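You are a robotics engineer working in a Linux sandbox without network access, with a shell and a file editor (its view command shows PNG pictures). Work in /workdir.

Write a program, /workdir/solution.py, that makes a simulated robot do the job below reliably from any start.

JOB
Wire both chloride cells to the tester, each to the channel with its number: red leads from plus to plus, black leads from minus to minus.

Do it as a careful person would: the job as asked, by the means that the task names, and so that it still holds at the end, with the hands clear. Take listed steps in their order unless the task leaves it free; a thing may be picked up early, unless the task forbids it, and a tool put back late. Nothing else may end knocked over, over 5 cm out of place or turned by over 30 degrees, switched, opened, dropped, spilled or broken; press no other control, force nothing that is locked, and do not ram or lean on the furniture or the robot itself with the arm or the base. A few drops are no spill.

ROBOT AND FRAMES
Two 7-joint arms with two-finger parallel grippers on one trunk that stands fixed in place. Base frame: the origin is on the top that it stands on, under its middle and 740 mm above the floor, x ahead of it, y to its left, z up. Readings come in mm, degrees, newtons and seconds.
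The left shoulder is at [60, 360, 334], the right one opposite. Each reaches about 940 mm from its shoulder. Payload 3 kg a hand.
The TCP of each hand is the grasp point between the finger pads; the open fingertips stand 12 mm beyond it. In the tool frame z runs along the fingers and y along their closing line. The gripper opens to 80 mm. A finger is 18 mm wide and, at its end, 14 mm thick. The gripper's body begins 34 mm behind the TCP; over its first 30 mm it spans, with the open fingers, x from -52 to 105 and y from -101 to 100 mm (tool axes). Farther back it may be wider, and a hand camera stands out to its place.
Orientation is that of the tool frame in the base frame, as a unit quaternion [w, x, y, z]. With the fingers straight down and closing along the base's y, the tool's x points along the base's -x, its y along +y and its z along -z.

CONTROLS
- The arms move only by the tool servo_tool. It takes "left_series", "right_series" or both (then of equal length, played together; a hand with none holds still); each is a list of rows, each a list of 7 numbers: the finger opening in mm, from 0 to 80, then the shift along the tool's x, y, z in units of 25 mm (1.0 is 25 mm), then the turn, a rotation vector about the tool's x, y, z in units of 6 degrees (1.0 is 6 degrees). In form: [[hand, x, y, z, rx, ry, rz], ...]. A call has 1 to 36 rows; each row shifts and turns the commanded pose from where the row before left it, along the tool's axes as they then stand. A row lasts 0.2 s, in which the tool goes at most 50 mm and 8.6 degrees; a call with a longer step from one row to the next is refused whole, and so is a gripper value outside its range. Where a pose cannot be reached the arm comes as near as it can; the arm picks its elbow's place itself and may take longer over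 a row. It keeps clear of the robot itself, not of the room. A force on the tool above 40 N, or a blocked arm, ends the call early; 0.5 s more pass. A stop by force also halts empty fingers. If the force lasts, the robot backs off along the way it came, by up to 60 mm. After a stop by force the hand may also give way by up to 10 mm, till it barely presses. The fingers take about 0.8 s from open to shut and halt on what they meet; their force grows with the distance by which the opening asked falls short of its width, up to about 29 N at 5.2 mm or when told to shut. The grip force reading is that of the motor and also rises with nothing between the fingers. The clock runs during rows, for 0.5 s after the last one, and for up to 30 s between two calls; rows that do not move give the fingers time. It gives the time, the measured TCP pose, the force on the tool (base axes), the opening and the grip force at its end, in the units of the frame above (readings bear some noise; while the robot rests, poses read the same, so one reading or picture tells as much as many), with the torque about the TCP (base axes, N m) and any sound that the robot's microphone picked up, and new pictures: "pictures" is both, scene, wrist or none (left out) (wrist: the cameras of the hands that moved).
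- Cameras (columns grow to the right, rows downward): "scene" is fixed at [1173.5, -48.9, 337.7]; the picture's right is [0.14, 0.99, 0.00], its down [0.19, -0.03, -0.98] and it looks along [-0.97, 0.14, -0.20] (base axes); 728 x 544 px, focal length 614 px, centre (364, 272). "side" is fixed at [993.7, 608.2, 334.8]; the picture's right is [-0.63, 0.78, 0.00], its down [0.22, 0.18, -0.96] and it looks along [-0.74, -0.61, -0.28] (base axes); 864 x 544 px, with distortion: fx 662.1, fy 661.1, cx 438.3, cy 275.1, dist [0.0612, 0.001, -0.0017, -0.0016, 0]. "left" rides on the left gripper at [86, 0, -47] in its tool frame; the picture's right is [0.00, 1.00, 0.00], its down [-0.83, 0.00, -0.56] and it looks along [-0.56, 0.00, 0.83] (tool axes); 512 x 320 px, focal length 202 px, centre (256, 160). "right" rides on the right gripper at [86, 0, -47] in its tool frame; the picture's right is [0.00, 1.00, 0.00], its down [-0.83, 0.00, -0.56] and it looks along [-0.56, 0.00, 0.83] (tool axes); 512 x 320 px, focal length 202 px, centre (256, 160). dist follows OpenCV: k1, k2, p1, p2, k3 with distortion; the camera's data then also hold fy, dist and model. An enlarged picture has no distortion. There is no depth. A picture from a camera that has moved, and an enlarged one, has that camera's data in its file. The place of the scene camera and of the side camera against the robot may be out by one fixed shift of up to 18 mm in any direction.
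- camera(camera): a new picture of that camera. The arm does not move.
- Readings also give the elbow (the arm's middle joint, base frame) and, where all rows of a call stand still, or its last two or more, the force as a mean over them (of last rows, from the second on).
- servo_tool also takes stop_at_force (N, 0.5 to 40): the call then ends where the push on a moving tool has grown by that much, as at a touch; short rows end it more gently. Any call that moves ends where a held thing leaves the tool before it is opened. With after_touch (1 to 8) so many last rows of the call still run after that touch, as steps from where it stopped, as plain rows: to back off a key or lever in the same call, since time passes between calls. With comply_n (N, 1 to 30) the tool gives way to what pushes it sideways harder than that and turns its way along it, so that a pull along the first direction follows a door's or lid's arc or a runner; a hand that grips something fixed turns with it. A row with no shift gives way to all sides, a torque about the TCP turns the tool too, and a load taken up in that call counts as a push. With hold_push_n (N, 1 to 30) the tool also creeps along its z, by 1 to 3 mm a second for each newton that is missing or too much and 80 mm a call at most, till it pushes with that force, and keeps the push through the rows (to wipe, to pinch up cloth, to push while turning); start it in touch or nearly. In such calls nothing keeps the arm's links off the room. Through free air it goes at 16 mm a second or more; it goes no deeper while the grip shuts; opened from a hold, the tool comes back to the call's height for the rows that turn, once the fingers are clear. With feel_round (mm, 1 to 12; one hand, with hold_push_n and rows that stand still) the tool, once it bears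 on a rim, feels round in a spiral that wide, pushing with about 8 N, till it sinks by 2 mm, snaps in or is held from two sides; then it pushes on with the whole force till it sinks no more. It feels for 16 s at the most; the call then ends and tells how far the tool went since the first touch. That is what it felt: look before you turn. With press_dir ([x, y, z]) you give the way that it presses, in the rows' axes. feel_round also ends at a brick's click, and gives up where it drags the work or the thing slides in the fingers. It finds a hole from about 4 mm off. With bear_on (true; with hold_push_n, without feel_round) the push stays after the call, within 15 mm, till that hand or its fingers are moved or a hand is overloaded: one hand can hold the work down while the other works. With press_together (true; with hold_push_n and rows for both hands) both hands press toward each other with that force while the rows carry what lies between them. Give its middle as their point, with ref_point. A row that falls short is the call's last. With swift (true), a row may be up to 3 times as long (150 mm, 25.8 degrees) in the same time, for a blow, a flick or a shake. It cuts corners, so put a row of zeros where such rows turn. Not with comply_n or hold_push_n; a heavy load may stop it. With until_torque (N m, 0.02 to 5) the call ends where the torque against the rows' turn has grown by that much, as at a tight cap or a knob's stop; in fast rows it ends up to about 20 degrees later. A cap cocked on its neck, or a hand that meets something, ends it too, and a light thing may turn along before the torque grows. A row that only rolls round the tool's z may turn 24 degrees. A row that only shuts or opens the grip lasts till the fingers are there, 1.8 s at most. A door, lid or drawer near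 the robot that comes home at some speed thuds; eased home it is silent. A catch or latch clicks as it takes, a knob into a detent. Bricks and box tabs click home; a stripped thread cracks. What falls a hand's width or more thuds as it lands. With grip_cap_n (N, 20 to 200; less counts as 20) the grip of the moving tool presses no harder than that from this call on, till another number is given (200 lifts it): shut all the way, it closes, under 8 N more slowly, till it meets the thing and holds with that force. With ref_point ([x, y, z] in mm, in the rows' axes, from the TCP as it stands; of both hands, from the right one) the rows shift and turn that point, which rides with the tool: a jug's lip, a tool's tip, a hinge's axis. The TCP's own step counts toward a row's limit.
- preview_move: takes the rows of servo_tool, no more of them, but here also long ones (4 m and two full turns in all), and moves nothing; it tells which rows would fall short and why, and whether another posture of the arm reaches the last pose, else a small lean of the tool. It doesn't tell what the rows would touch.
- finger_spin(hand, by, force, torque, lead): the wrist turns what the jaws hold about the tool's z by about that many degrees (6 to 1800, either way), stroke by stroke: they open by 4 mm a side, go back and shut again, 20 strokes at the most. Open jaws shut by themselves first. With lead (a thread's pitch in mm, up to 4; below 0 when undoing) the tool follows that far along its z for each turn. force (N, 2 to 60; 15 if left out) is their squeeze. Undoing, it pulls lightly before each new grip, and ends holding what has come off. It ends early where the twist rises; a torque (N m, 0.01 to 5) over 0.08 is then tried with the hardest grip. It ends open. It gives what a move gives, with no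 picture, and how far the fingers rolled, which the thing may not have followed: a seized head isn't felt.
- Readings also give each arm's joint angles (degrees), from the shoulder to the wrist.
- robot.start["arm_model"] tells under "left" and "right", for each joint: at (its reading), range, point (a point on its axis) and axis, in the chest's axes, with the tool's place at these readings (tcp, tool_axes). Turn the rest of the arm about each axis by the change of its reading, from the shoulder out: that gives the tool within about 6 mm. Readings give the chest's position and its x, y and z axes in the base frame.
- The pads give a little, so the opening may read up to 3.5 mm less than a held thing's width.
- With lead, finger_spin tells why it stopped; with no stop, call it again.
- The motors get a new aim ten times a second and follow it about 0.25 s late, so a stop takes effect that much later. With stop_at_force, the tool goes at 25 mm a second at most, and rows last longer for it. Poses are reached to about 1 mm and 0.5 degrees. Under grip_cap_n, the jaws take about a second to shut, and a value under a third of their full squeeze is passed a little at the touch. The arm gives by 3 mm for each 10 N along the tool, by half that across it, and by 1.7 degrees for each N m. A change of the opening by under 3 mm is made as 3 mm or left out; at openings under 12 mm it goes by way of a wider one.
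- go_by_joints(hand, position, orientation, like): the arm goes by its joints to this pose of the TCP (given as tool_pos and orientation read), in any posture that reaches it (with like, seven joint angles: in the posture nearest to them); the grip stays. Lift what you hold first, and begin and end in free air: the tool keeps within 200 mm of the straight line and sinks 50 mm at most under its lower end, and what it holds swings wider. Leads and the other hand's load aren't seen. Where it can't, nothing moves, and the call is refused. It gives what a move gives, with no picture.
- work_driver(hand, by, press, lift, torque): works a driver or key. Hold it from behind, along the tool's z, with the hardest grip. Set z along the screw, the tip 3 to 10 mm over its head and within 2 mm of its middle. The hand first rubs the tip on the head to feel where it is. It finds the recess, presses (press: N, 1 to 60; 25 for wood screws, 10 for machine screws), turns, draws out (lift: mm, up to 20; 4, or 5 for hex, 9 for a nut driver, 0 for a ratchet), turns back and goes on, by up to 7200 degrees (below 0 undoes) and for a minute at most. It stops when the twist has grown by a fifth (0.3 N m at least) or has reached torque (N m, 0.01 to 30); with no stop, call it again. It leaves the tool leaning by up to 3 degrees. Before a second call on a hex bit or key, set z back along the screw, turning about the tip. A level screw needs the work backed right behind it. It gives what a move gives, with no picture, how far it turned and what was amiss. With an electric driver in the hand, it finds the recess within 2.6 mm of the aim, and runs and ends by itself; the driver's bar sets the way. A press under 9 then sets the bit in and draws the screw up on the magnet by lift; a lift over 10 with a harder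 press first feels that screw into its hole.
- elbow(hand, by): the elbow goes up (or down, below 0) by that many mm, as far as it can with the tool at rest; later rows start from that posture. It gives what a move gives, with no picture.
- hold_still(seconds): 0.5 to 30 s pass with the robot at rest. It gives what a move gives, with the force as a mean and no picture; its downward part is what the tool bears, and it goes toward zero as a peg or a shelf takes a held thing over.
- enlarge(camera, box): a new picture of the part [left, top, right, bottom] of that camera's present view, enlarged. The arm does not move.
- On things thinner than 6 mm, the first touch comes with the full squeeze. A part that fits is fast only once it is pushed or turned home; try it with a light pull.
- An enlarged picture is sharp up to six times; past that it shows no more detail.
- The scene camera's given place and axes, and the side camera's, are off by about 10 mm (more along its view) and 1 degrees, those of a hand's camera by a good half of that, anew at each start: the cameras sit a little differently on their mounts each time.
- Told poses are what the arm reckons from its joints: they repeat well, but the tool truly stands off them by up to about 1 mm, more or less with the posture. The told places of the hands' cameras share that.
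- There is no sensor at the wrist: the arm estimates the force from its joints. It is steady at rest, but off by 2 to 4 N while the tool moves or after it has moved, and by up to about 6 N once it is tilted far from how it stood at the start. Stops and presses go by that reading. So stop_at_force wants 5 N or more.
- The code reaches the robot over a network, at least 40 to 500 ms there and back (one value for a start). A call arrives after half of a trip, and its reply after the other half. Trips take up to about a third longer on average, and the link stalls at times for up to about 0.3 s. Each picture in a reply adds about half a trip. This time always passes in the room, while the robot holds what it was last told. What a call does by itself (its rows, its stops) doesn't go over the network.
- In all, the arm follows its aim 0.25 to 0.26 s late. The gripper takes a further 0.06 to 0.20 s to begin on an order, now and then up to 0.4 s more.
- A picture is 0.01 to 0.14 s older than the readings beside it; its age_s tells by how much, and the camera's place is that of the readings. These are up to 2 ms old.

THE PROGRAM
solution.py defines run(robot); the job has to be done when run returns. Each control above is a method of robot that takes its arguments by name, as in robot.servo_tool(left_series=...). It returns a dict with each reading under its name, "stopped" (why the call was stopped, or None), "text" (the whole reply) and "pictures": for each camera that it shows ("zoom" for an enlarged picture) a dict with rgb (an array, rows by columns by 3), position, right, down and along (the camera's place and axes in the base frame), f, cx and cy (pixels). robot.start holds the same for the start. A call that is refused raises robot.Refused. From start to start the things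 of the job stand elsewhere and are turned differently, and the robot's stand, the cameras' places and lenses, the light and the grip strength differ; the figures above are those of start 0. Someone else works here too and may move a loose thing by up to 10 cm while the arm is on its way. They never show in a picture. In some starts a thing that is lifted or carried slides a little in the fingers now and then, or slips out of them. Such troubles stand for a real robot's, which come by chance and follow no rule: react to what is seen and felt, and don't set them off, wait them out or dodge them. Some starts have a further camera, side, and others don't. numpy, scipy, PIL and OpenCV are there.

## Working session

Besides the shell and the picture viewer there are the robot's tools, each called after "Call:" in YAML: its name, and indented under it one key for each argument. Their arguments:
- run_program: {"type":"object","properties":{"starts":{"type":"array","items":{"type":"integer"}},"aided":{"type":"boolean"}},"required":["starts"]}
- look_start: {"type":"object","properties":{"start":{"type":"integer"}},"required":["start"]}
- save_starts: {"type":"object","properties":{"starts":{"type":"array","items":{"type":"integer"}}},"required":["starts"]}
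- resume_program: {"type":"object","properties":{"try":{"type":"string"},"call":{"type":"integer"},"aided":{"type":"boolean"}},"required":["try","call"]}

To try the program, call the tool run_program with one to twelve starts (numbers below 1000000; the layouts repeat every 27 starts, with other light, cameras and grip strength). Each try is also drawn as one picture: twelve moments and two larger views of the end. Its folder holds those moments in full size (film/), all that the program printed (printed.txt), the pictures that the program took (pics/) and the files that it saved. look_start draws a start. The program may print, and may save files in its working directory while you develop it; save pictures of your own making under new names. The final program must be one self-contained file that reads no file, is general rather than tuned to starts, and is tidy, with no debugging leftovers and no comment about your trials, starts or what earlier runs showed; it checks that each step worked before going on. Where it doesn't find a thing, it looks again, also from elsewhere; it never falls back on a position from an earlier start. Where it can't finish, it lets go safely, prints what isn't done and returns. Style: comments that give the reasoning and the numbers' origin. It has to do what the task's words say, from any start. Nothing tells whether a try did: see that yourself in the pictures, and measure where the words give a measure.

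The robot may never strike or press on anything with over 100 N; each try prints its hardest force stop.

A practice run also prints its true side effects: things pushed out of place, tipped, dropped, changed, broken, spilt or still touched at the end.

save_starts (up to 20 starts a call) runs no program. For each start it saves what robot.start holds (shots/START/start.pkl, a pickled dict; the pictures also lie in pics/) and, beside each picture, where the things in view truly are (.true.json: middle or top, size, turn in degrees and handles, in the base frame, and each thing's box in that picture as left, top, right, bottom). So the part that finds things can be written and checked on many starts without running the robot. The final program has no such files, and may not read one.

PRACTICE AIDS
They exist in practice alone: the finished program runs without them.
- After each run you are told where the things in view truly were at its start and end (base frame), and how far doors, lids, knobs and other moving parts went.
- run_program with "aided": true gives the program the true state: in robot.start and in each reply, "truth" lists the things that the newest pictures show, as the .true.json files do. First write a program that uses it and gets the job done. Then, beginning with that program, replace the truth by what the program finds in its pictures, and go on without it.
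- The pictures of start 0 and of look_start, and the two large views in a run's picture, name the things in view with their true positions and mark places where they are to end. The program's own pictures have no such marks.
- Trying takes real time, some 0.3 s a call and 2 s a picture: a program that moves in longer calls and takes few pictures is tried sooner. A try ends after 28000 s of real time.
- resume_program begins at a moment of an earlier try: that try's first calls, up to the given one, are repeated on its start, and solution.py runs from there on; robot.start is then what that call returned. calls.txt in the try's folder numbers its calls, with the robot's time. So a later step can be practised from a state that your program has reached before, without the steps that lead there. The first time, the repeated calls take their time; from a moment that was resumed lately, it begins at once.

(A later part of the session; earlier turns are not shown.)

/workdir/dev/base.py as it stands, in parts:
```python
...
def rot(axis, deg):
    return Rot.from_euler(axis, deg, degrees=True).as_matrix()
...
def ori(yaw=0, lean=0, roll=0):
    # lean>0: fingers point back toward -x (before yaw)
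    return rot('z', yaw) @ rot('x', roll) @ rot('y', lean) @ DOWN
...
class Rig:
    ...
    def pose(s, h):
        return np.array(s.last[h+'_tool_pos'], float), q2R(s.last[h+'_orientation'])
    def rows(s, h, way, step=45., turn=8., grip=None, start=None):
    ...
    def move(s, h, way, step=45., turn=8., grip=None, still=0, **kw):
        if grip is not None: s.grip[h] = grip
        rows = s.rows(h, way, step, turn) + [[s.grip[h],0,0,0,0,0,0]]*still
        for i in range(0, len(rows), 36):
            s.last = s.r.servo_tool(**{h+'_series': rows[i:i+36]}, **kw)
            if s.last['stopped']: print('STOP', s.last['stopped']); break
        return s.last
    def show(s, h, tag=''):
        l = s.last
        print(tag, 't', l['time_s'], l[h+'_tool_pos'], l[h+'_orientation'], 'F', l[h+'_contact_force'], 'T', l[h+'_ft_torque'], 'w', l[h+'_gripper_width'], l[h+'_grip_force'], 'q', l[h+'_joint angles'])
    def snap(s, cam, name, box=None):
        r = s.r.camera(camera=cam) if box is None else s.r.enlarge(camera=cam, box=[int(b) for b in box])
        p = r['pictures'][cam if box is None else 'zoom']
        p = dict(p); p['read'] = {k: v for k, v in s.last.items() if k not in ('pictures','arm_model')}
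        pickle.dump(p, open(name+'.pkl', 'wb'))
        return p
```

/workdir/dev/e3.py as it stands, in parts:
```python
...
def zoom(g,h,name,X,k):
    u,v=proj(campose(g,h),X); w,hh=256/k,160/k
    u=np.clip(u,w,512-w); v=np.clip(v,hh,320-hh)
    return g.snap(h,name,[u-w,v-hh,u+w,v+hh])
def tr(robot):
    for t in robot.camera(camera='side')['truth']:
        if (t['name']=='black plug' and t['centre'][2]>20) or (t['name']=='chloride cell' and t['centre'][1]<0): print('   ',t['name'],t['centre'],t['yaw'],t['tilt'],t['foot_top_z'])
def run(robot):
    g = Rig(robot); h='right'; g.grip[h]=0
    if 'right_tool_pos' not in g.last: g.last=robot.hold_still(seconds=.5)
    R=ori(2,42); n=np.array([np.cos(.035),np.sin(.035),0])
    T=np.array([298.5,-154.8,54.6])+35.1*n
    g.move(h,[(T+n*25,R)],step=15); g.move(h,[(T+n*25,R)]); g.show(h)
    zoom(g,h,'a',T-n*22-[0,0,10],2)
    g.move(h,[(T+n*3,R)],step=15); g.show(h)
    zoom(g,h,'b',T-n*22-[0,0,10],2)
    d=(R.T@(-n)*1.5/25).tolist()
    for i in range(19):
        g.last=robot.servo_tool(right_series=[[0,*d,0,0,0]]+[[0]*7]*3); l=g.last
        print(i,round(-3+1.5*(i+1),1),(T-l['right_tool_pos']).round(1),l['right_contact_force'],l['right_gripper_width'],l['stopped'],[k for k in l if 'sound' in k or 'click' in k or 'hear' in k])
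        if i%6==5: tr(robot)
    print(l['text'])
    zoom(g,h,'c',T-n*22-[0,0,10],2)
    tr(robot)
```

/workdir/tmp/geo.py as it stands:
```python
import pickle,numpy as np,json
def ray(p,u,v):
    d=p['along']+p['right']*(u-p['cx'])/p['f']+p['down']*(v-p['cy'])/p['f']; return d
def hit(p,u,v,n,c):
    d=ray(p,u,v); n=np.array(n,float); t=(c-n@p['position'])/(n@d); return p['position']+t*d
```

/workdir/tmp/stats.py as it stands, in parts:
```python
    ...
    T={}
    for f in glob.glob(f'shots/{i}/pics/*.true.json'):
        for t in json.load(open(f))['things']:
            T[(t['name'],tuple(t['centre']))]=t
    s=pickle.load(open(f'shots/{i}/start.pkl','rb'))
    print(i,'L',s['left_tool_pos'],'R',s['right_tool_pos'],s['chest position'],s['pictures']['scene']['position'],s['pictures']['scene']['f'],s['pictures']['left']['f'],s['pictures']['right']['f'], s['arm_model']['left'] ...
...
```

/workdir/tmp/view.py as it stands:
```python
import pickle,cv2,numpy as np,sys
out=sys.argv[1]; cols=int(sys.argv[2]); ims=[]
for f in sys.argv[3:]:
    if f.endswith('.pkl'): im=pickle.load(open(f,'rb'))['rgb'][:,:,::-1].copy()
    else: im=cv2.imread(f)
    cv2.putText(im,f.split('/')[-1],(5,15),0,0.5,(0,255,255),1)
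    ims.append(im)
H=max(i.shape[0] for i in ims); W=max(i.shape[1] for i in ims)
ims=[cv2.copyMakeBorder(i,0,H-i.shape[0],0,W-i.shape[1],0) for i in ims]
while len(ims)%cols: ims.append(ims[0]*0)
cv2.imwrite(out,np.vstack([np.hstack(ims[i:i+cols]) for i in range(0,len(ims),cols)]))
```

```bash
cd /workdir; python3 - <<'E'
s=open('dev/e3.py').read()
s=s[:s.index('def run')]
s+='''
def run(robot):
    g = Rig(robot); h='right'; g.grip[h]=0
    R=ori(2,42); n=np.array([np.cos(.035),np.sin(.035),0])
    T0=np.array([298.5,-154.4,54.6])+35.1*n
    for off in [(0,1,0),(0,2,0),(0,3,0),(0,-1.5,0),(0,-2.5,0),(0,0,1),(0,0,2),(0,0,3),(0,0,-1.5),(0,0,-2.5),(0,0,0)]:
        T=T0+off
        g.move(h,[(T+n*12,R)],step=10); g.move(h,[(T+n*5,R)],step=4,still=1); a=(g.pose(h)[0]-T0).round(1)
        l=g.move(h,[(T-n*9,R)],step=2,stop_at_force=9)
        print(off,a,'->',(g.pose(h)[0]-T0).round(1),l['right_contact_force'],l['right_gripper_width'],l.get('heard'))
        g.move(h,[(g.pose(h)[0]+n*20,R)],step=4)
    tr(robot)
    g.move(h,[(T+n*5,R)],step=4,still=1)
    l=g.move(h,[(T-n*26,R)],step=2,stop_at_force=22); g.show(h); print(l.get('heard'))
    d=(R.T@(-n)*1.5/25).tolist()
    for i in range(9):
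        g.last=robot.servo_tool(right_series=[[0,*d,0,0,0]]+[[0]*7]*3); l=g.last
        print(i,(T-l['right_tool_pos']).round(1),l['right_contact_force'],l['right_gripper_width'],l['stopped'],l.get('heard'))
        if i%3==2: tr(robot)
'''
open('dev/e4.py','w').write(s)
E
cat dev/base.py dev/e4.py > solution.py
```

```text
(no output)
```

Call:
resume_program:
  try: "003_start0"
  call: 27
  aided: true

```text
start 0: the program ran to its end; ended at 102 s after 59 calls; force stops 0; side effects: cl black1 lead b is still touched; cl black1 lead is still touched; picture: runs/005_start0/film.png
truly, at the start (base frame, mm): black lead middle [509.0, -234.0, 3.0]; black plug middle [408.0, -304.0, 7.0], turned 94.0 degrees; black plug middle [399.0, -181.0, 7.0], turned 94.0 degrees; red lead middle [492.0, 121.0, 4.0]; red plug middle [425.0, 19.0, 7.0], turned 116.0 degrees; red plug middle [369.0, 129.0, 7.0], turned 117.0 degrees; black lead middle [551.0, 26.0, 3.0]; black plug middle [447.0, -40.0, 7.0], turned 92.0 degrees; black plug middle [443.0, 84.0, 7.0], turned 92.0 degrees; red lead middle [534.0, 419.0, 3.0]; red plug middle [477.0, 310.0, 7.0], turned 122.0 degrees; red plug middle [411.0, 415.0, 7.0], turned 122.0 degrees; chloride cell middle [242.0, 318.0, 72.0], turned 88.0 degrees; chloride cell middle [235.0, -205.0, 72.0], turned 92.0 degrees
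truly, at the end (base frame, mm): black lead middle [448.0, -192.0, 22.0]; black plug middle [408.0, -307.0, 6.0], turned 118.0 degrees; black plug middle [320.0, -153.0, 49.0], turned 78.0 degrees; red lead middle [492.0, 121.0, 4.0]; red plug middle [425.0, 19.0, 7.0], turned 116.0 degrees; red plug middle [369.0, 129.0, 7.0], turned 117.0 degrees; black lead middle [551.0, 26.0, 3.0]; black plug middle [447.0, -40.0, 7.0], turned 92.0 degrees; black plug middle [443.0, 84.0, 7.0], turned 92.0 degrees; red lead middle [534.0, 419.0, 3.0]; red plug middle [477.0, 310.0, 7.0], turned 122.0 degrees; red plug middle [411.0, 415.0, 7.0], turned 122.0 degrees; chloride cell middle [235.0, -205.0, 72.0], turned 93.0 degrees; chloride cell middle [242.0, 318.0, 72.0], turned 88.0 degrees
e row's line, as far along as the tool got
(0, -2.5, 0) [ 4.6 -1.9  0.3] -> [-1.6 -2.2  0.3] [-0.6, 1.5, 0.7] 11.8 None
(0, 0, 1) [5.7 0.3 0.3] -> [-7.  -0.5  1.5] [7.9, -1.0, -2.0] 11.8 None
(0, 0, 2) [ 4.6 -0.6  2.1] -> [-6.3 -0.4  1.8] [5.5, -1.7, -1.4] 11.8 None
STOP stopped in row 7 (right hand): the force on the tool changed by as much as was asked; the commanded pose now lies on the row's line, as far along as the tool got
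(0, 0, 3) [5.2 0.5 3.1] -> [-1.7 -0.1  3.2] [1.1, 1.1, -1.0] 11.8 None
STOP stopped in row 7 (right hand): the force on the tool changed by as much as was asked; the commanded pose now lies on the row's line, as far along as the tool got
(0, 0, -1.5) [ 4.3  0.7 -1.4] -> [-0.6 -0.4 -1.3] [1.3, -0.3, 0.5] 11.8 None
STOP stopped in row 7 (right hand): the force on the tool changed by as much as was asked; the commanded pose now lies on the row's line, as far along as the tool got
(0, 0, -2.5) [ 4.7  0.3 -2.3] -> [-0.5 -0.  -2.4] [1.3, 1.1, -0.2] 11.8 None
STOP stopped in row 6 (right hand): the force on the tool changed by as much as was asked; the commanded pose now lies on the row's line, as far along as the tool got
(0, 0, 0) [ 4.8  0.2 -0.2] -> [-0.6 -0.3  0.9] [2.1, 1.0, -0.3] 11.8 None
    black plug [347.0, -153.0, 43.0] 92.0 84 [34.0, 53.0]
    chloride cell [235.0, -205.0, 72.0] 92.0 0 [0.0, 144.0]
STOP stopped in row 14 (right hand): the force on the tool changed by as much as was asked; the commanded pose now lies on the row's line, as far along as the tool got
 t 89.0 [325.8, -153.0, 58.7] [-0.348, -0.017, 0.937, -0.005] F [-1.1, 1.2, 0.3] T [0.18, 0.04, 0.01] w 11.1 28.7 q [18.9, 19.2, 10.3, 141.8, 17.3, 57.5, 13.5]
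None
0 [ 9.2 -0.4 -4.2] [-0.4, 0.9, -0.3] 11.1 None None
1 [ 9.5 -0.5 -4.3] [2.0, 0.3, -0.7] 11.1 None None
2 [10.  -0.4 -4.6] [5.0, 2.0, -1.8] 11.1 None None
    black plug [325.0, -153.0, 48.0] 85.0 71 [30.0, 65.0]
    chloride cell [235.0, -205.0, 72.0] 93.0 0 [0.0, 144.0]
3 [10.4 -0.4 -5.8] [8.2, 1.5, -0.5] 11.1 None None
4 [10.7 -0.4 -6.2] [10.2, 0.8, 1.1] 11.1 None None
5 [10.9 -0.3 -6.4] [12.5, 0.1, 2.5] 11.1 None None
    black plug [324.0, -153.0, 49.0] 84.0 67 [30.0, 68.0]
    chloride cell [235.0, -205.0, 72.0] 93.0 0 [0.0, 144.0]
6 [11.4 -0.5 -6.9] [13.6, -0.2, 3.6] 11.1 None None
7 [12.6 -0.3 -7.8] [14.4, 1.6, 4.1] 11.1 None None
8 [16.5 -0.5 -6.1] [10.1, 0.4, 2.8] 11.5 None None
    black plug [320.0, -153.0, 49.0] 78.0 51 [24.0, 74.0]
    chloride cell [235.0, -205.0, 72.0] 93.0 0 [0.0, 144.0]
```

```bash
cd /workdir; cut -c1-220 runs/005_start0/printed.txt | grep -v ^STOP
```

```text
(0, 1, 0) [ 5.3  1.  -0.3] -> [-7.6  0.1  0. ] [-1.0, -0.5, -0.2] 11.8 None
(0, 2, 0) [4.1 2.3 0.1] -> [-1.2  1.3  0. ] [-1.3, 0.8, 0.3] 11.8 None
(0, 3, 0) [4.7 2.8 0.4] -> [-0.1  2.3  0.2] [1.7, 0.3, 0.5] 11.8 None
(0, -1.5, 0) [ 4.3 -1.3 -0.7] -> [-6.3 -1.3  1.2] [7.3, 6.0, -1.5] 11.8 None
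(0, -2.5, 0) [ 4.6 -1.9  0.3] -> [-1.6 -2.2  0.3] [-0.6, 1.5, 0.7] 11.8 None
(0, 0, 1) [5.7 0.3 0.3] -> [-7.  -0.5  1.5] [7.9, -1.0, -2.0] 11.8 None
(0, 0, 2) [ 4.6 -0.6  2.1] -> [-6.3 -0.4  1.8] [5.5, -1.7, -1.4] 11.8 None
(0, 0, 3) [5.2 0.5 3.1] -> [-1.7 -0.1  3.2] [1.1, 1.1, -1.0] 11.8 None
(0, 0, -1.5) [ 4.3  0.7 -1.4] -> [-0.6 -0.4 -1.3] [1.3, -0.3, 0.5] 11.8 None
(0, 0, -2.5) [ 4.7  0.3 -2.3] -> [-0.5 -0.  -2.4] [1.3, 1.1, -0.2] 11.8 None
(0, 0, 0) [ 4.8  0.2 -0.2] -> [-0.6 -0.3  0.9] [2.1, 1.0, -0.3] 11.8 None
    black plug [347.0, -153.0, 43.0] 92.0 84 [34.0, 53.0]
    chloride cell [235.0, -205.0, 72.0] 92.0 0 [0.0, 144.0]
 t 89.0 [325.8, -153.0, 58.7] [-0.348, -0.017, 0.937, -0.005] F [-1.1, 1.2, 0.3] T [0.18, 0.04, 0.01] w 11.1 28.7 q [18.9, 19.2, 10.3, 141.8, 17.3, 57.5, 13.5]
None
0 [ 9.2 -0.4 -4.2] [-0.4, 0.9, -0.3] 11.1 None None
1 [ 9.5 -0.5 -4.3] [2.0, 0.3, -0.7] 11.1 None None
2 [10.  -0.4 -4.6] [5.0, 2.0, -1.8] 11.1 None None
    black plug [325.0, -153.0, 48.0] 85.0 71 [30.0, 65.0]
    chloride cell [235.0, -205.0, 72.0] 93.0 0 [0.0, 144.0]
3 [10.4 -0.4 -5.8] [8.2, 1.5, -0.5] 11.1 None None
4 [10.7 -0.4 -6.2] [10.2, 0.8, 1.1] 11.1 None None
5 [10.9 -0.3 -6.4] [12.5, 0.1, 2.5] 11.1 None None
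    black plug [324.0, -153.0, 49.0] 84.0 67 [30.0, 68.0]
    chloride cell [235.0, -205.0, 72.0] 93.0 0 [0.0, 144.0]
6 [11.4 -0.5 -6.9] [13.6, -0.2, 3.6] 11.1 None None
7 [12.6 -0.3 -7.8] [14.4, 1.6, 4.1] 11.1 None None
8 [16.5 -0.5 -6.1] [10.1, 0.4, 2.8] 11.5 None None
    black plug [320.0, -153.0, 49.0] 78.0 51 [24.0, 74.0]
    chloride cell [235.0, -205.0, 72.0] 93.0 0 [0.0, 144.0]
```

```bash
cd /workdir; cat > dev/e5.py <<'E'
def run(robot):
    g = Rig(robot)
    T={}
    def keep(r):
        for t in r.get('truth',[]): T[(t['name'],tuple(t['centre']))]=t
    keep(robot.start)
    def both(tl,tr):
        a=g.rows('left',tl); b=g.rows('right',tr); n=max(len(a),len(b))
        a+=[[80,0,0,0,0,0,0]]*(n-len(a)); b+=[[80,0,0,0,0,0,0]]*(n-len(b))
        g.last=robot.servo_tool(left_series=a,right_series=b)
    for i,(yl,yr) in enumerate([(220,-220),(400,0),(0,-400)]):
        both([([520,yl,205],ori(0,45))],[([520,yr,205],ori(0,45))])
        for h in ('left','right'):
            r=robot.camera(camera=h); keep(r); pickle.dump(r['pictures'][h],open(f'f{i}{h}.pkl','wb'))
            if i: g.snap(h,f'z{i}{h}',[85,53,427,267])
    pickle.dump(list(T.values()),open('truth.pkl','wb'))
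E
cat dev/base.py dev/e5.py > solution.py
```

```text
(no output)
```

Call:
run_program:
  starts: [1,4,9,11,13,15]
  aided: true

```text
start 1: the program ran to its end; ended at 14 s after 13 calls; force stops 0; side effects: none; picture: runs/006_start1/film.png
truly, at the start (base frame, mm): black lead middle [470.0, -68.0, 3.0]; black plug middle [349.0, -80.0, 7.0], turned 66.0 degrees; black plug middle [402.0, 39.0, 7.0], turned 60.0 degrees; red lead middle [492.0, 72.0, 4.0]; red plug middle [414.0, -27.0, 7.0], turned 113.0 degrees; red plug middle [370.0, 105.0, 7.0], turned 104.0 degrees; black lead middle [493.0, 255.0, 3.0]; black plug middle [377.0, 215.0, 7.0], turned 78.0 degrees; black plug middle [401.0, 336.0, 7.0], turned 78.0 degrees; red lead middle [607.0, 287.0, -1.0]; red plug middle [494.0, 237.0, 7.0], turned 84.0 degrees; red plug middle [510.0, 359.0, 6.0], turned 84.0 degrees; chloride cell middle [255.0, 415.0, 72.0], turned 80.0 degrees
truly, at the end (base frame, mm): black lead middle [470.0, -68.0, 3.0]; black plug middle [349.0, -80.0, 7.0], turned 66.0 degrees; black plug middle [402.0, 39.0, 7.0], turned 60.0 degrees; red lead middle [492.0, 72.0, 4.0]; red plug middle [414.0, -27.0, 7.0], turned 113.0 degrees; red plug middle [370.0, 105.0, 7.0], turned 104.0 degrees; black lead middle [493.0, 255.0, 3.0]; black plug middle [377.0, 215.0, 7.0], turned 78.0 degrees; black plug middle [401.0, 336.0, 7.0], turned 78.0 degrees; red lead middle [607.0, 287.0, -1.0]; red plug middle [494.0, 237.0, 7.0], turned 84.0 degrees; red plug middle [510.0, 359.0, 6.0], turned 84.0 degrees; chloride cell middle [162.0, -108.0, 72.0], turned 114.0 degrees

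start 4: the program ran to its end; ended at 11 s after 13 calls; force stops 0; side effects: none; picture: runs/006_start4/film.png
truly, at the start (base frame, mm): black lead middle [568.0, -349.0, 2.0]; black plug middle [451.0, -387.0, 7.0], turned 77.0 degrees; black plug middle [478.0, -266.0, 7.0], turned 77.0 degrees; red lead middle [526.0, -106.0, 3.0]; red plug middle [466.0, -198.0, 7.0], turned 109.0 degrees; red plug middle [394.0, -101.0, 7.0], turned 113.0 degrees; black lead middle [543.0, -116.0, 4.0]; black plug middle [406.0, -133.0, 7.0], turned 72.0 degrees; black plug middle [493.0, -5.0, 7.0], turned 60.0 degrees; red lead middle [515.0, 124.0, 3.0]; red plug middle [397.0, 91.0, 7.0], turned 75.0 degrees; red plug middle [428.0, 211.0, 7.0], turned 75.0 degrees; chloride cell middle [258.0, -397.0, 72.0], turned 105.0 degrees; chloride cell middle [207.0, 120.0, 72.0], turned 84.0 degrees
truly, at the end (base frame, mm): black lead middle [568.0, -349.0, 2.0]; black plug middle [451.0, -387.0, 7.0], turned 77.0 degrees; black plug middle [478.0, -266.0, 7.0], turned 77.0 degrees; red lead middle [526.0, -106.0, 3.0]; red plug middle [466.0, -198.0, 7.0], turned 109.0 degrees; red plug middle [394.0, -101.0, 7.0], turned 113.0 degrees; black lead middle [543.0, -116.0, 4.0]; black plug middle [406.0, -133.0, 7.0], turned 72.0 degrees; black plug middle [493.0, -5.0, 7.0], turned 60.0 degrees; red lead middle [515.0, 124.0, 3.0]; red plug middle [397.0, 91.0, 7.0], turned 75.0 degrees; red plug middle [428.0, 211.0, 7.0], turned 75.0 degrees; chloride cell middle [258.0, -397.0, 72.0], turned 105.0 degrees; chloride cell middle [207.0, 120.0, 72.0], turned 84.0 degrees

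start 9: the program ran to its end; ended at 7 s after 13 calls; force stops 0; side effects: none; picture: runs/006_start9/film.png
truly, at the start (base frame, mm): black lead middle [595.0, -263.0, 1.0]; black plug middle [474.0, -283.0, 7.0], turned 69.0 degrees; black plug middle [518.0, -168.0, 7.0], turned 69.0 degrees; red lead middle [519.0, 53.0, 3.0]; red plug middle [406.0, 6.0, 7.0], turned 82.0 degrees; red plug middle [423.0, 129.0, 7.0], turned 82.0 degrees; black lead middle [545.0, 128.0, 4.0]; black plug middle [442.0, 60.0, 7.0], turned 95.0 degrees; black plug middle [436.0, 183.0, 7.0], turned 93.0 degrees; red lead middle [622.0, 333.0, -5.0]; red plug middle [541.0, 241.0, 7.0], turned 108.0 degrees; red plug middle [504.0, 358.0, 6.0], turned 108.0 degrees; chloride cell middle [223.0, -216.0, 72.0], turned 103.0 degrees; chloride cell middle [263.0, 302.0, 72.0], turned 87.0 degrees
truly, at the end (base frame, mm): black lead middle [595.0, -263.0, 1.0]; black plug middle [474.0, -283.0, 7.0], turned 69.0 degrees; black plug middle [518.0, -168.0, 7.0], turned 69.0 degrees; red lead middle [519.0, 53.0, 3.0]; red plug middle [406.0, 6.0, 7.0], turned 82.0 degrees; red plug middle [423.0, 129.0, 7.0], turned 82.0 degrees; black lead middle [545.0, 128.0, 4.0]; black plug middle [442.0, 60.0, 7.0], turned 95.0 degrees; black plug middle [436.0, 183.0, 7.0], turned 93.0 degrees; red lead middle [622.0, 333.0, -5.0]; red plug middle [541.0, 241.0, 7.0], turned 108.0 degrees; red plug middle [504.0, 358.0, 6.0], turned 108.0 degrees; chloride cell middle [223.0, -216.0, 72.0], turned 103.0 degrees; chloride cell middle [263.0, 302.0, 72.0], turned 87.0 degrees

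start 11: the program ran to its end; ended at 12 s after 13 calls; force stops 0; side effects: none; picture: runs/006_start11/film.png
truly, at the start (base frame, mm): black lead middle [446.0, -546.0, 3.0]; black plug middle [323.0, -545.0, 7.0], turned 59.0 degrees; black plug middle [386.0, -439.0, 7.0], turned 59.0 degrees; red lead middle [480.0, -233.0, 3.0]; red plug middle [381.0, -304.0, 7.0], turned 96.0 degrees; red plug middle [369.0, -181.0, 7.0], turned 96.0 degrees; black lead middle [556.0, -171.0, 4.0]; black plug middle [446.0, -227.0, 6.0], turned 88.0 degrees; black plug middle [454.0, -104.0, 7.0], turned 87.0 degrees; red lead middle [450.0, 141.0, 3.0]; red plug middle [369.0, 49.0, 7.0], turned 108.0 degrees; red plug middle [330.0, 166.0, 7.0], turned 108.0 degrees; chloride cell middle [254.0, -420.0, 72.0], turned 98.0 degrees; chloride cell middle [189.0, 116.0, 72.0], turned 93.0 degrees
truly, at the end (base frame, mm): black lead middle [446.0, -546.0, 3.0]; black plug middle [323.0, -545.0, 7.0], turned 59.0 degrees; black plug middle [386.0, -439.0, 7.0], turned 59.0 degrees; red lead middle [480.0, -233.0, 3.0]; red plug middle [381.0, -304.0, 7.0], turned 96.0 degrees; red plug middle [369.0, -181.0, 7.0], turned 96.0 degrees; black lead middle [556.0, -171.0, 4.0]; black plug middle [446.0, -227.0, 6.0], turned 88.0 degrees; black plug middle [454.0, -104.0, 7.0], turned 87.0 degrees; red lead middle [450.0, 141.0, 3.0]; red plug middle [369.0, 49.0, 7.0], turned 108.0 degrees; red plug middle [330.0, 166.0, 7.0], turned 108.0 degrees; chloride cell middle [254.0, -420.0, 72.0], turned 98.0 degrees; chloride cell middle [189.0, 116.0, 72.0], turned 93.0 degrees

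start 13: the program ran to its end; ended at 11 s after 13 calls; force stops 0; side effects: none; picture: runs/006_start13/film.png
truly, at the start (base frame, mm): black lead middle [510.0, -340.0, 3.0]; black plug middle [407.0, -407.0, 7.0], turned 92.0 degrees; black plug middle [402.0, -283.0, 7.0], turned 92.0 degrees; red lead middle [515.0, -178.0, 3.0]; red plug middle [416.0, -249.0, 7.0], turned 95.0 degrees; red plug middle [404.0, -126.0, 7.0], turned 95.0 degrees; black lead middle [489.0, -9.0, 3.0]; black plug middle [374.0, -50.0, 7.0], turned 79.0 degrees; black plug middle [397.0, 71.0, 7.0], turned 79.0 degrees; red lead middle [478.0, 270.0, 3.0]; red plug middle [426.0, 159.0, 7.0], turned 125.0 degrees; red plug middle [356.0, 261.0, 7.0], turned 125.0 degrees; chloride cell middle [254.0, -305.0, 72.0], turned 89.0 degrees; chloride cell middle [215.0, 236.0, 72.0], turned 61.0 degrees
truly, at the end (base frame, mm): black lead middle [510.0, -340.0, 3.0]; black plug middle [407.0, -407.0, 7.0], turned 92.0 degrees; black plug middle [402.0, -283.0, 7.0], turned 92.0 degrees; red lead middle [515.0, -178.0, 3.0]; red plug middle [416.0, -249.0, 7.0], turned 95.0 degrees; red plug middle [404.0, -126.0, 7.0], turned 95.0 degrees; black lead middle [489.0, -9.0, 3.0]; black plug middle [374.0, -50.0, 7.0], turned 79.0 degrees; black plug middle [397.0, 71.0, 7.0], turned 79.0 degrees; red lead middle [478.0, 270.0, 3.0]; red plug middle [426.0, 159.0, 7.0], turned 125.0 degrees; red plug middle [356.0, 261.0, 7.0], turned 125.0 degrees; chloride cell middle [254.0, -305.0, 72.0], turned 89.0 degrees; chloride cell middle [215.0, 236.0, 72.0], turned 61.0 degrees

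start 15: the program ran to its end; ended at 12 s after 13 calls; force stops 0; side effects: none; picture: runs/006_start15/film.png
truly, at the start (base frame, mm): black lead middle [529.0, -171.0, 3.0]; black plug middle [406.0, -173.0, 7.0], turned 60.0 degrees; black plug middle [467.0, -65.0, 7.0], turned 60.0 degrees; red lead middle [475.0, 59.0, 3.0]; red plug middle [371.0, -7.0, 7.0], turned 92.0 degrees; red plug middle [366.0, 117.0, 7.0], turned 92.0 degrees; black lead middle [506.0, 263.0, 3.0]; black plug middle [419.0, 176.0, 7.0], turned 104.0 degrees; black plug middle [388.0, 296.0, 7.0], turned 104.0 degrees; red lead middle [595.0, 393.0, 1.0]; red plug middle [482.0, 345.0, 6.0], turned 83.0 degrees; red plug middle [497.0, 467.0, 7.0], turned 83.0 degrees; chloride cell middle [267.0, 427.0, 72.0], turned 83.0 degrees; chloride cell middle [180.0, -105.0, 72.0], turned 117.0 degrees
truly, at the end (base frame, mm): black lead middle [529.0, -171.0, 3.0]; black plug middle [406.0, -173.0, 7.0], turned 60.0 degrees; black plug middle [467.0, -65.0, 7.0], turned 60.0 degrees; red lead middle [475.0, 59.0, 3.0]; red plug middle [371.0, -7.0, 7.0], turned 92.0 degrees; red plug middle [366.0, 117.0, 7.0], turned 92.0 degrees; black lead middle [506.0, 263.0, 3.0]; black plug middle [419.0, 176.0, 7.0], turned 104.0 degrees; black plug middle [388.0, 296.0, 7.0], turned 104.0 degrees; red lead middle [595.0, 393.0, 1.0]; red plug middle [482.0, 345.0, 6.0], turned 83.0 degrees; red plug middle [497.0, 467.0, 7.0], turned 83.0 degrees; chloride cell middle [180.0, -105.0, 72.0], turned 117.0 degrees
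```

```bash
cd /workdir; ls runs; python3 tmp/view.py tmp/v.png 3 $(for d in runs/*_start{1,4,9,11,13}; do echo $d/f0right.pkl $d/f0left.pkl $d/z1right.pkl; done)
```

```text
002_start0
003_start0
004_start0
005_start0
006_start1
006_start11
006_start13
006_start15
006_start4
006_start9
```

View /workdir/tmp/v.png

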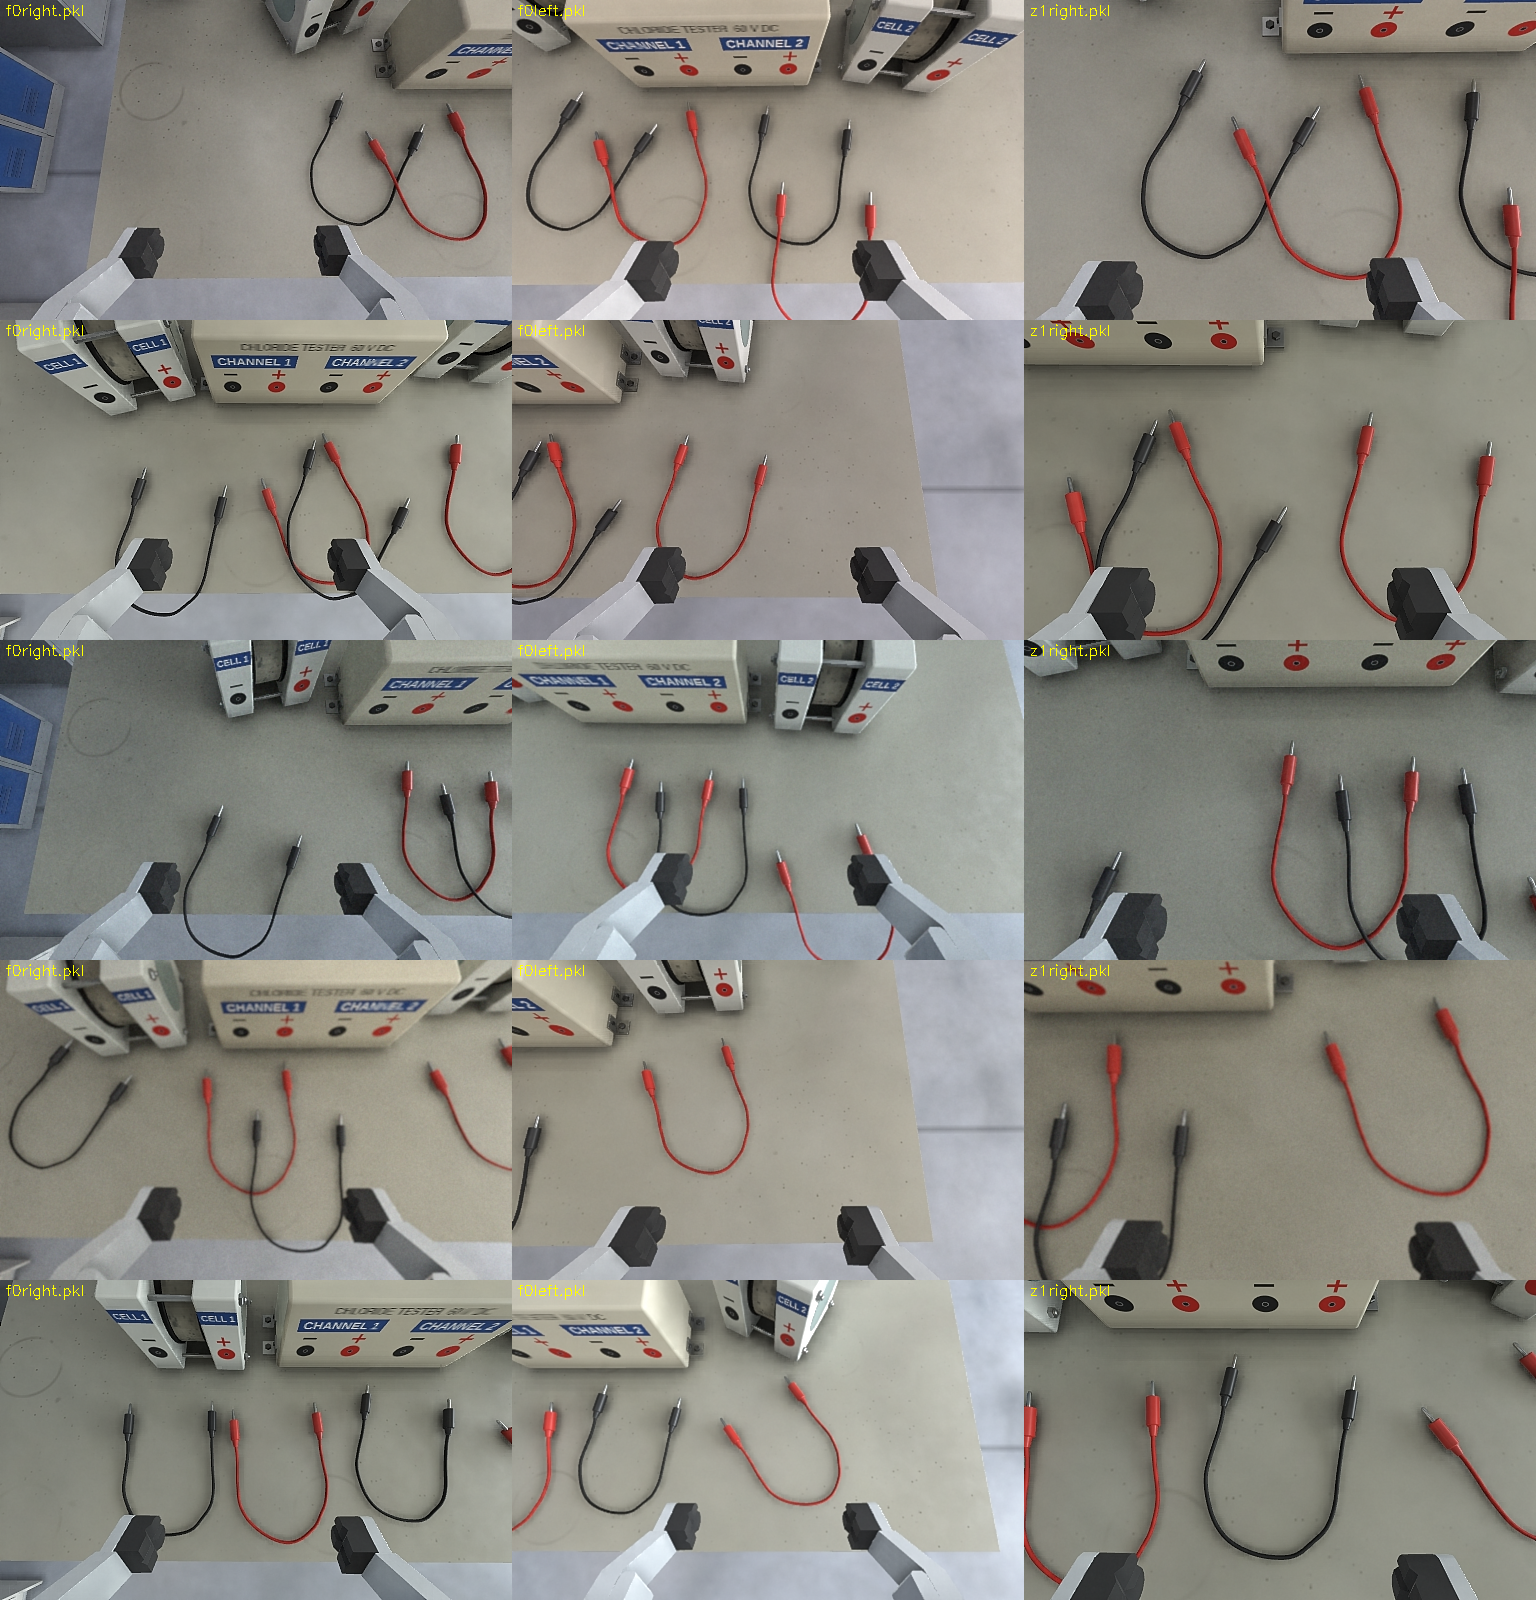

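```bash
cd /workdir; cat > dev/t_lay.py <<'E'
import sys,pickle,cv2,numpy as np,json,glob
sys.path.insert(0,'tmp')
from geo import *
def reds(p):
    im=p['rgb'].astype(np.float32)
    m=((im[...,0]>1.7*im[...,1])&(im[...,0]>60)&(im[...,2]<1.3*im[...,1]+10)).astype(np.uint8)
    cs,_=cv2.findContours(m,cv2.RETR_EXTERNAL,cv2.CHAIN_APPROX_NONE)
    out=[]
    for c in cs:
        if len(c)<12: continue
        (x,y),(a,b),t=cv2.fitEllipse(c)
        if not .85<cv2.contourArea(c)/(np.pi*a*b/4)<1.15: continue
        X=hit(p,x+.5,y+.5,[0,0,1],44); d=(X-p['position'])@p['along']
        if 150<X[0]<380 and 18<b*d/p['f']<45 and abs(X[1])<600: out.append(X[:2].round())
    return sorted(out,key=lambda x:x[1])
for d in sorted(glob.glob('runs/006*')):
    print(d,[(t['centre'][:2],t['yaw']) for t in pickle.load(open(d+'/truth.pkl','rb')) if 'cell' in t['name']])
    for f in ('f0right','f0left','f1right','f2left'):
        print('   ',f,[tuple(map(int,x)) for x in reds(pickle.load(open(f'{d}/{f}.pkl','rb')))])
E
python3 dev/t_lay.py; python3 tmp/view.py tmp/v.png 3 runs/006_start1/f1right.pkl runs/006_start1/f2left.pkl runs/006_start15/f0right.pkl runs/006_start15/f1right.pkl runs/006_start11/f1right.pkl runs/006_start13/f2left.pkl
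```

```text
runs/006_start1 [([255.0, 415.0], 80.0), ([162.0, -108.0], 114.0)]
    f0right [(211, -55), (319, 92)]
    f0left [(318, 108), (316, 246), (327, 454)]
    f1right [(212, -48), (320, 100), (319, 232)]
    f2left [(315, 113), (314, 253)]
runs/006_start11 [([254.0, -420.0], 98.0), ([189.0, 116.0], 93.0)]Traceback (most recent call last):
  File "/workdir/dev/t_lay.py", line 19, in <module>
    print('   ',f,[tuple(map(int,x)) for x in reds(pickle.load(open(f'{d}/{f}.pkl','rb')))])
                                              ~~~~^^^^^^^^^^^^^^^^^^^^^^^^^^^^^^^^^^^^^^^^
  File "/workdir/dev/t_lay.py", line 12, in reds
    if not .85<cv2.contourArea(c)/(np.pi*a*b/4)<1.15: continue
               ~~~~~~~~~~~~~~~~~~^^~~~~~~~~~~~~
ZeroDivisionError: float division by zero
```

View /workdir/tmp/v.png

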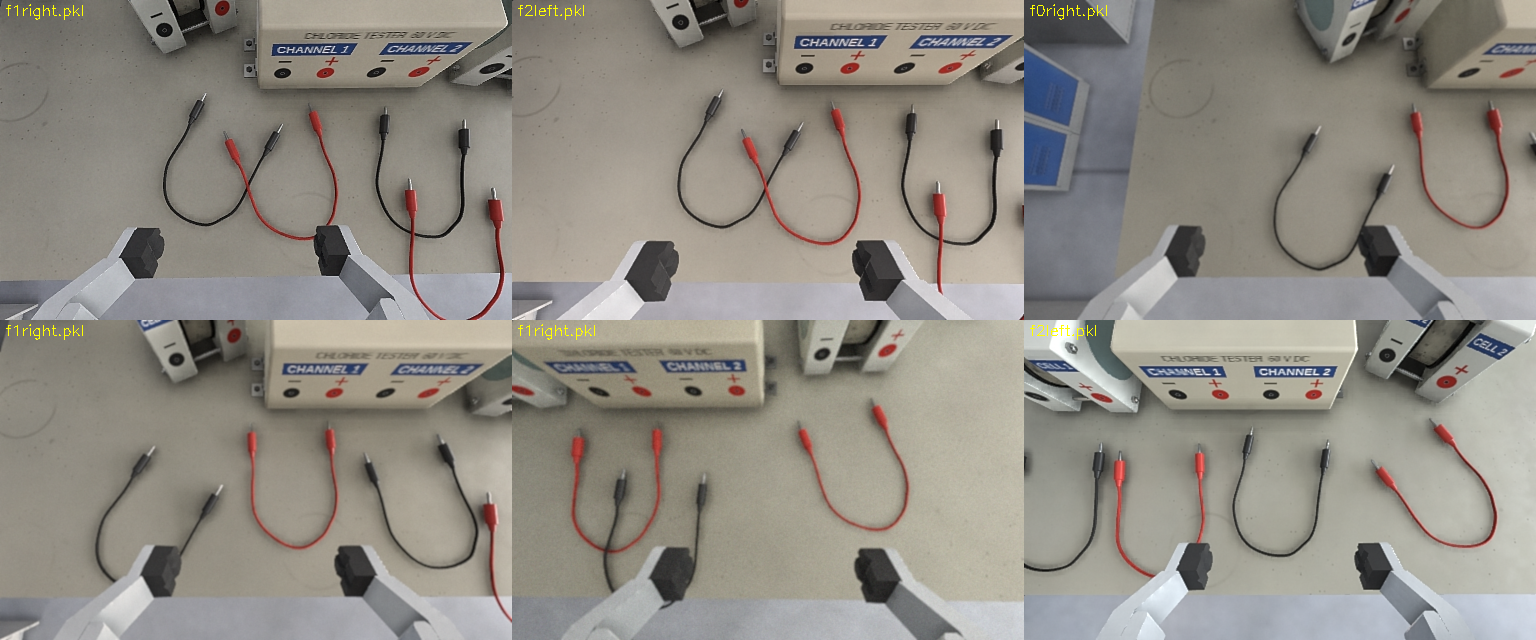

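```bash
cd /workdir; cat > dev/t_lay2.py <<'E'
import sys,pickle,cv2,numpy as np,json,glob
sys.path.insert(0,'tmp')
from geo import *
def proj(p,X):
    d=np.array(X,float)-p['position']; z=d@p['along']
    return np.stack([p['cx']+p['f']*(d@p['right'])/z, p['cy']+p['f']*(d@p['down'])/z],-1)
ims=[]
for i in range(20):
    s=pickle.load(open(f'shots/{i}/start.pkl','rb'))
    p=max([s['pictures'][c] for c in ('scene','side') if c in s['pictures']],key=lambda p:p['position'][2])
    cells=[t for f in glob.glob(f'shots/{i}/pics/*.true.json') for t in json.load(open(f))['things'] if 'cell' in t['name']]
    c=cells[0]['centre']; y0=c[1]-np.sign(c[1])*262
    X,Y=np.meshgrid(np.arange(60,420,2.),np.arange(-400,400,2.)+y0,indexing='ij')
    uv=proj(p,np.stack([X,Y,X*0+128],-1)).astype(np.float32)
    im=cv2.remap(p['rgb'][:,:,::-1],uv[...,0],uv[...,1],cv2.INTER_LINEAR); cv2.putText(im,str(i),(5,20),0,.7,(0,255,255),2); ims.append(im)
cv2.imwrite('tmp/v.png',np.vstack([np.hstack(ims[i:i+4]) for i in range(0,20,4)]))
E
python3 dev/t_lay2.py
```

```text
(no output)
```

View /workdir/tmp/v.png

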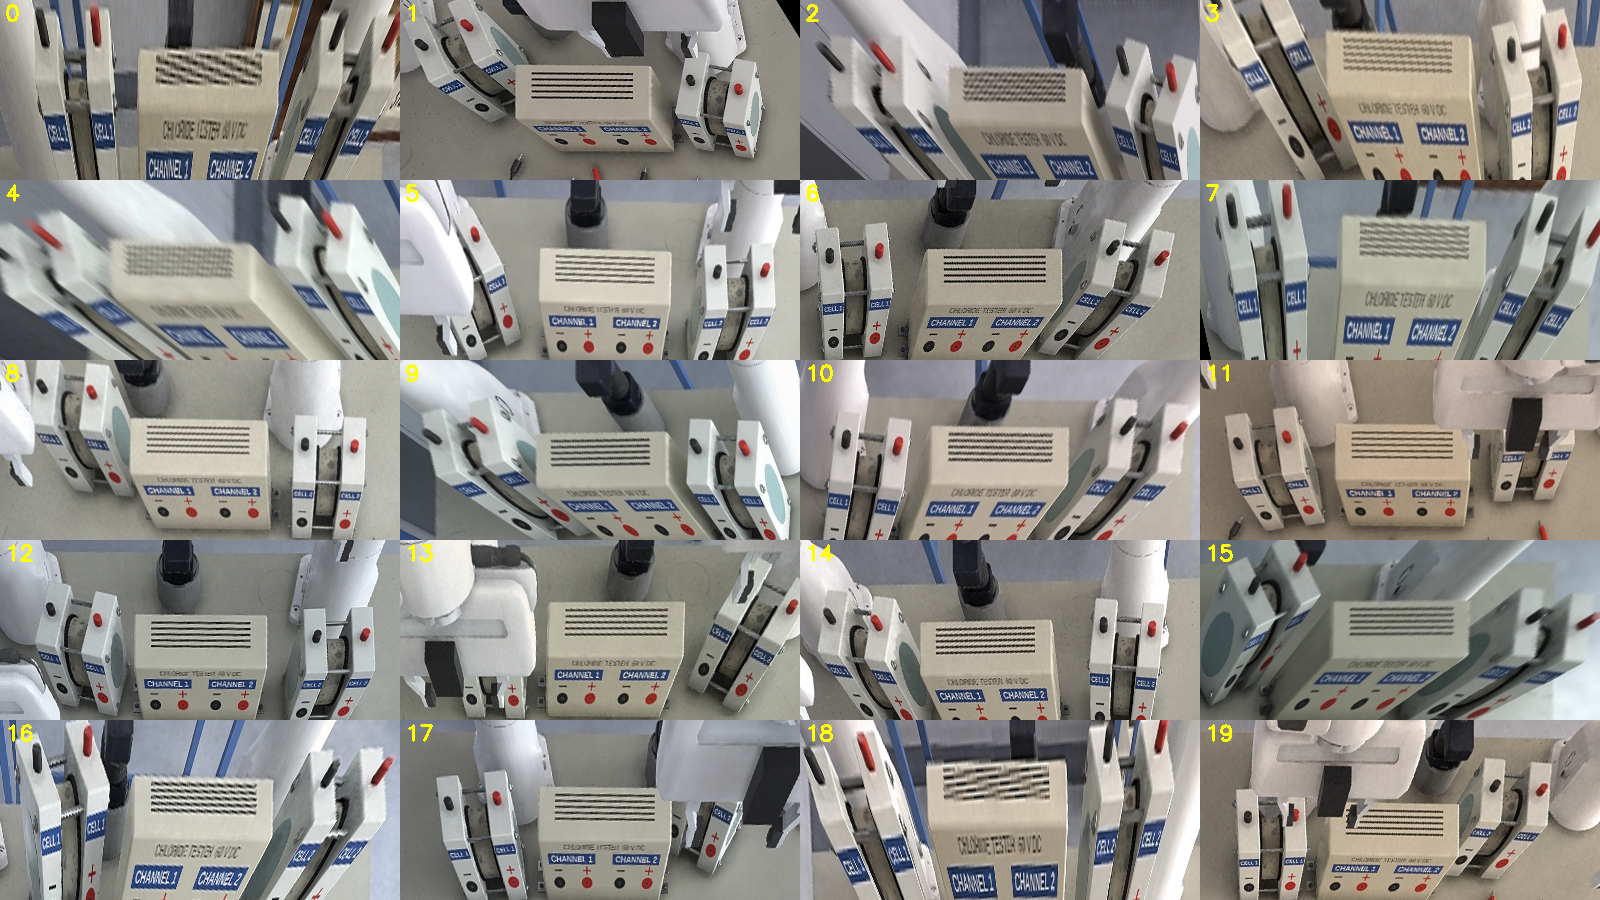

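```bash
cd /workdir; python3 - <<'E'
s=open('dev/e3.py').read()
s=s[:s.index('def tr(')]
s+='''
def campos(c,R): return np.array(c,float)-R@[86,0,-47]
def run(robot):
    g = Rig(robot)
    T=np.array([303,57,65.])
    g.move('left',[([450,520,300],ori(0,20))])
    for h in ('right','left'):
        sg=1 if h=='right' else -1
        for i,(c,yaw,lean) in enumerate([((470,0,270),0,62),((440,-90,270),-30,55),((440,90,270),30,55),((400,0,280),0,36),((440,0,190),0,70),((400,-60,160),0,55),((400,60,160),0,55)]):
            R=ori(yaw,lean); c=np.array(c)+[0,T[1],0]
            g.move(h,[(campos(c,R),R)]); g.show(h)
            zoom(g,h,f't{h}{i}',T+[0,c[1]-T[1] if i>4 else 0,0],1.7 if i<4 else 1.2 if i==4 else 1.5)
        C=np.array([300,-203,70.]) if h=='right' else np.array([307,316,70.])
        for i,(c,yaw,lean) in enumerate([((140,0,200),0,66),((100,-70,200),-25,55),((100,70,200),25,55),((-20,0,260),0,40)]):
            R=ori(yaw,lean); c=C+c-[0,0,70*(i<3)]
            g.move(h,[(campos(c,R),R)]); g.show(h)
            zoom(g,h,f'c{h}{i}',C-[55*(i==3),0,-50*(i==3)],1.3 if i<3 else 1.6)
        if h=='right':
            R=ori(0,34); g.move(h,[(campos([260,-40,330],R),R)]); g.snap(h,'top')
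        P=np.array([425,19,6.5]) if h=='right' else np.array([443,84,6.5]); y=26 if h=='right' else 2
        for i,(c,yaw,lean) in enumerate([((0,0,150),y,34),((0,0,125),y,34),((0,50,130),y,34),((50,0,130),y,50)]):
            R=ori(yaw,lean); c=P+rot('z',y)@c
            g.move(h,[(campos(c,R)+[0,0,100*(i==0)],R),(campos(c,R),R)]); g.show(h)
            zoom(g,h,f'p{h}{i}',P,2.6)
        g.move(h,[(g.pose(h)[0]+[0,0,150],R),([450,-520*sg,300],ori(0,20))])
'''
open('dev/e6.py','w').write(s)
E
cat dev/base.py dev/e6.py > solution.py
```

```text
(no output)
```

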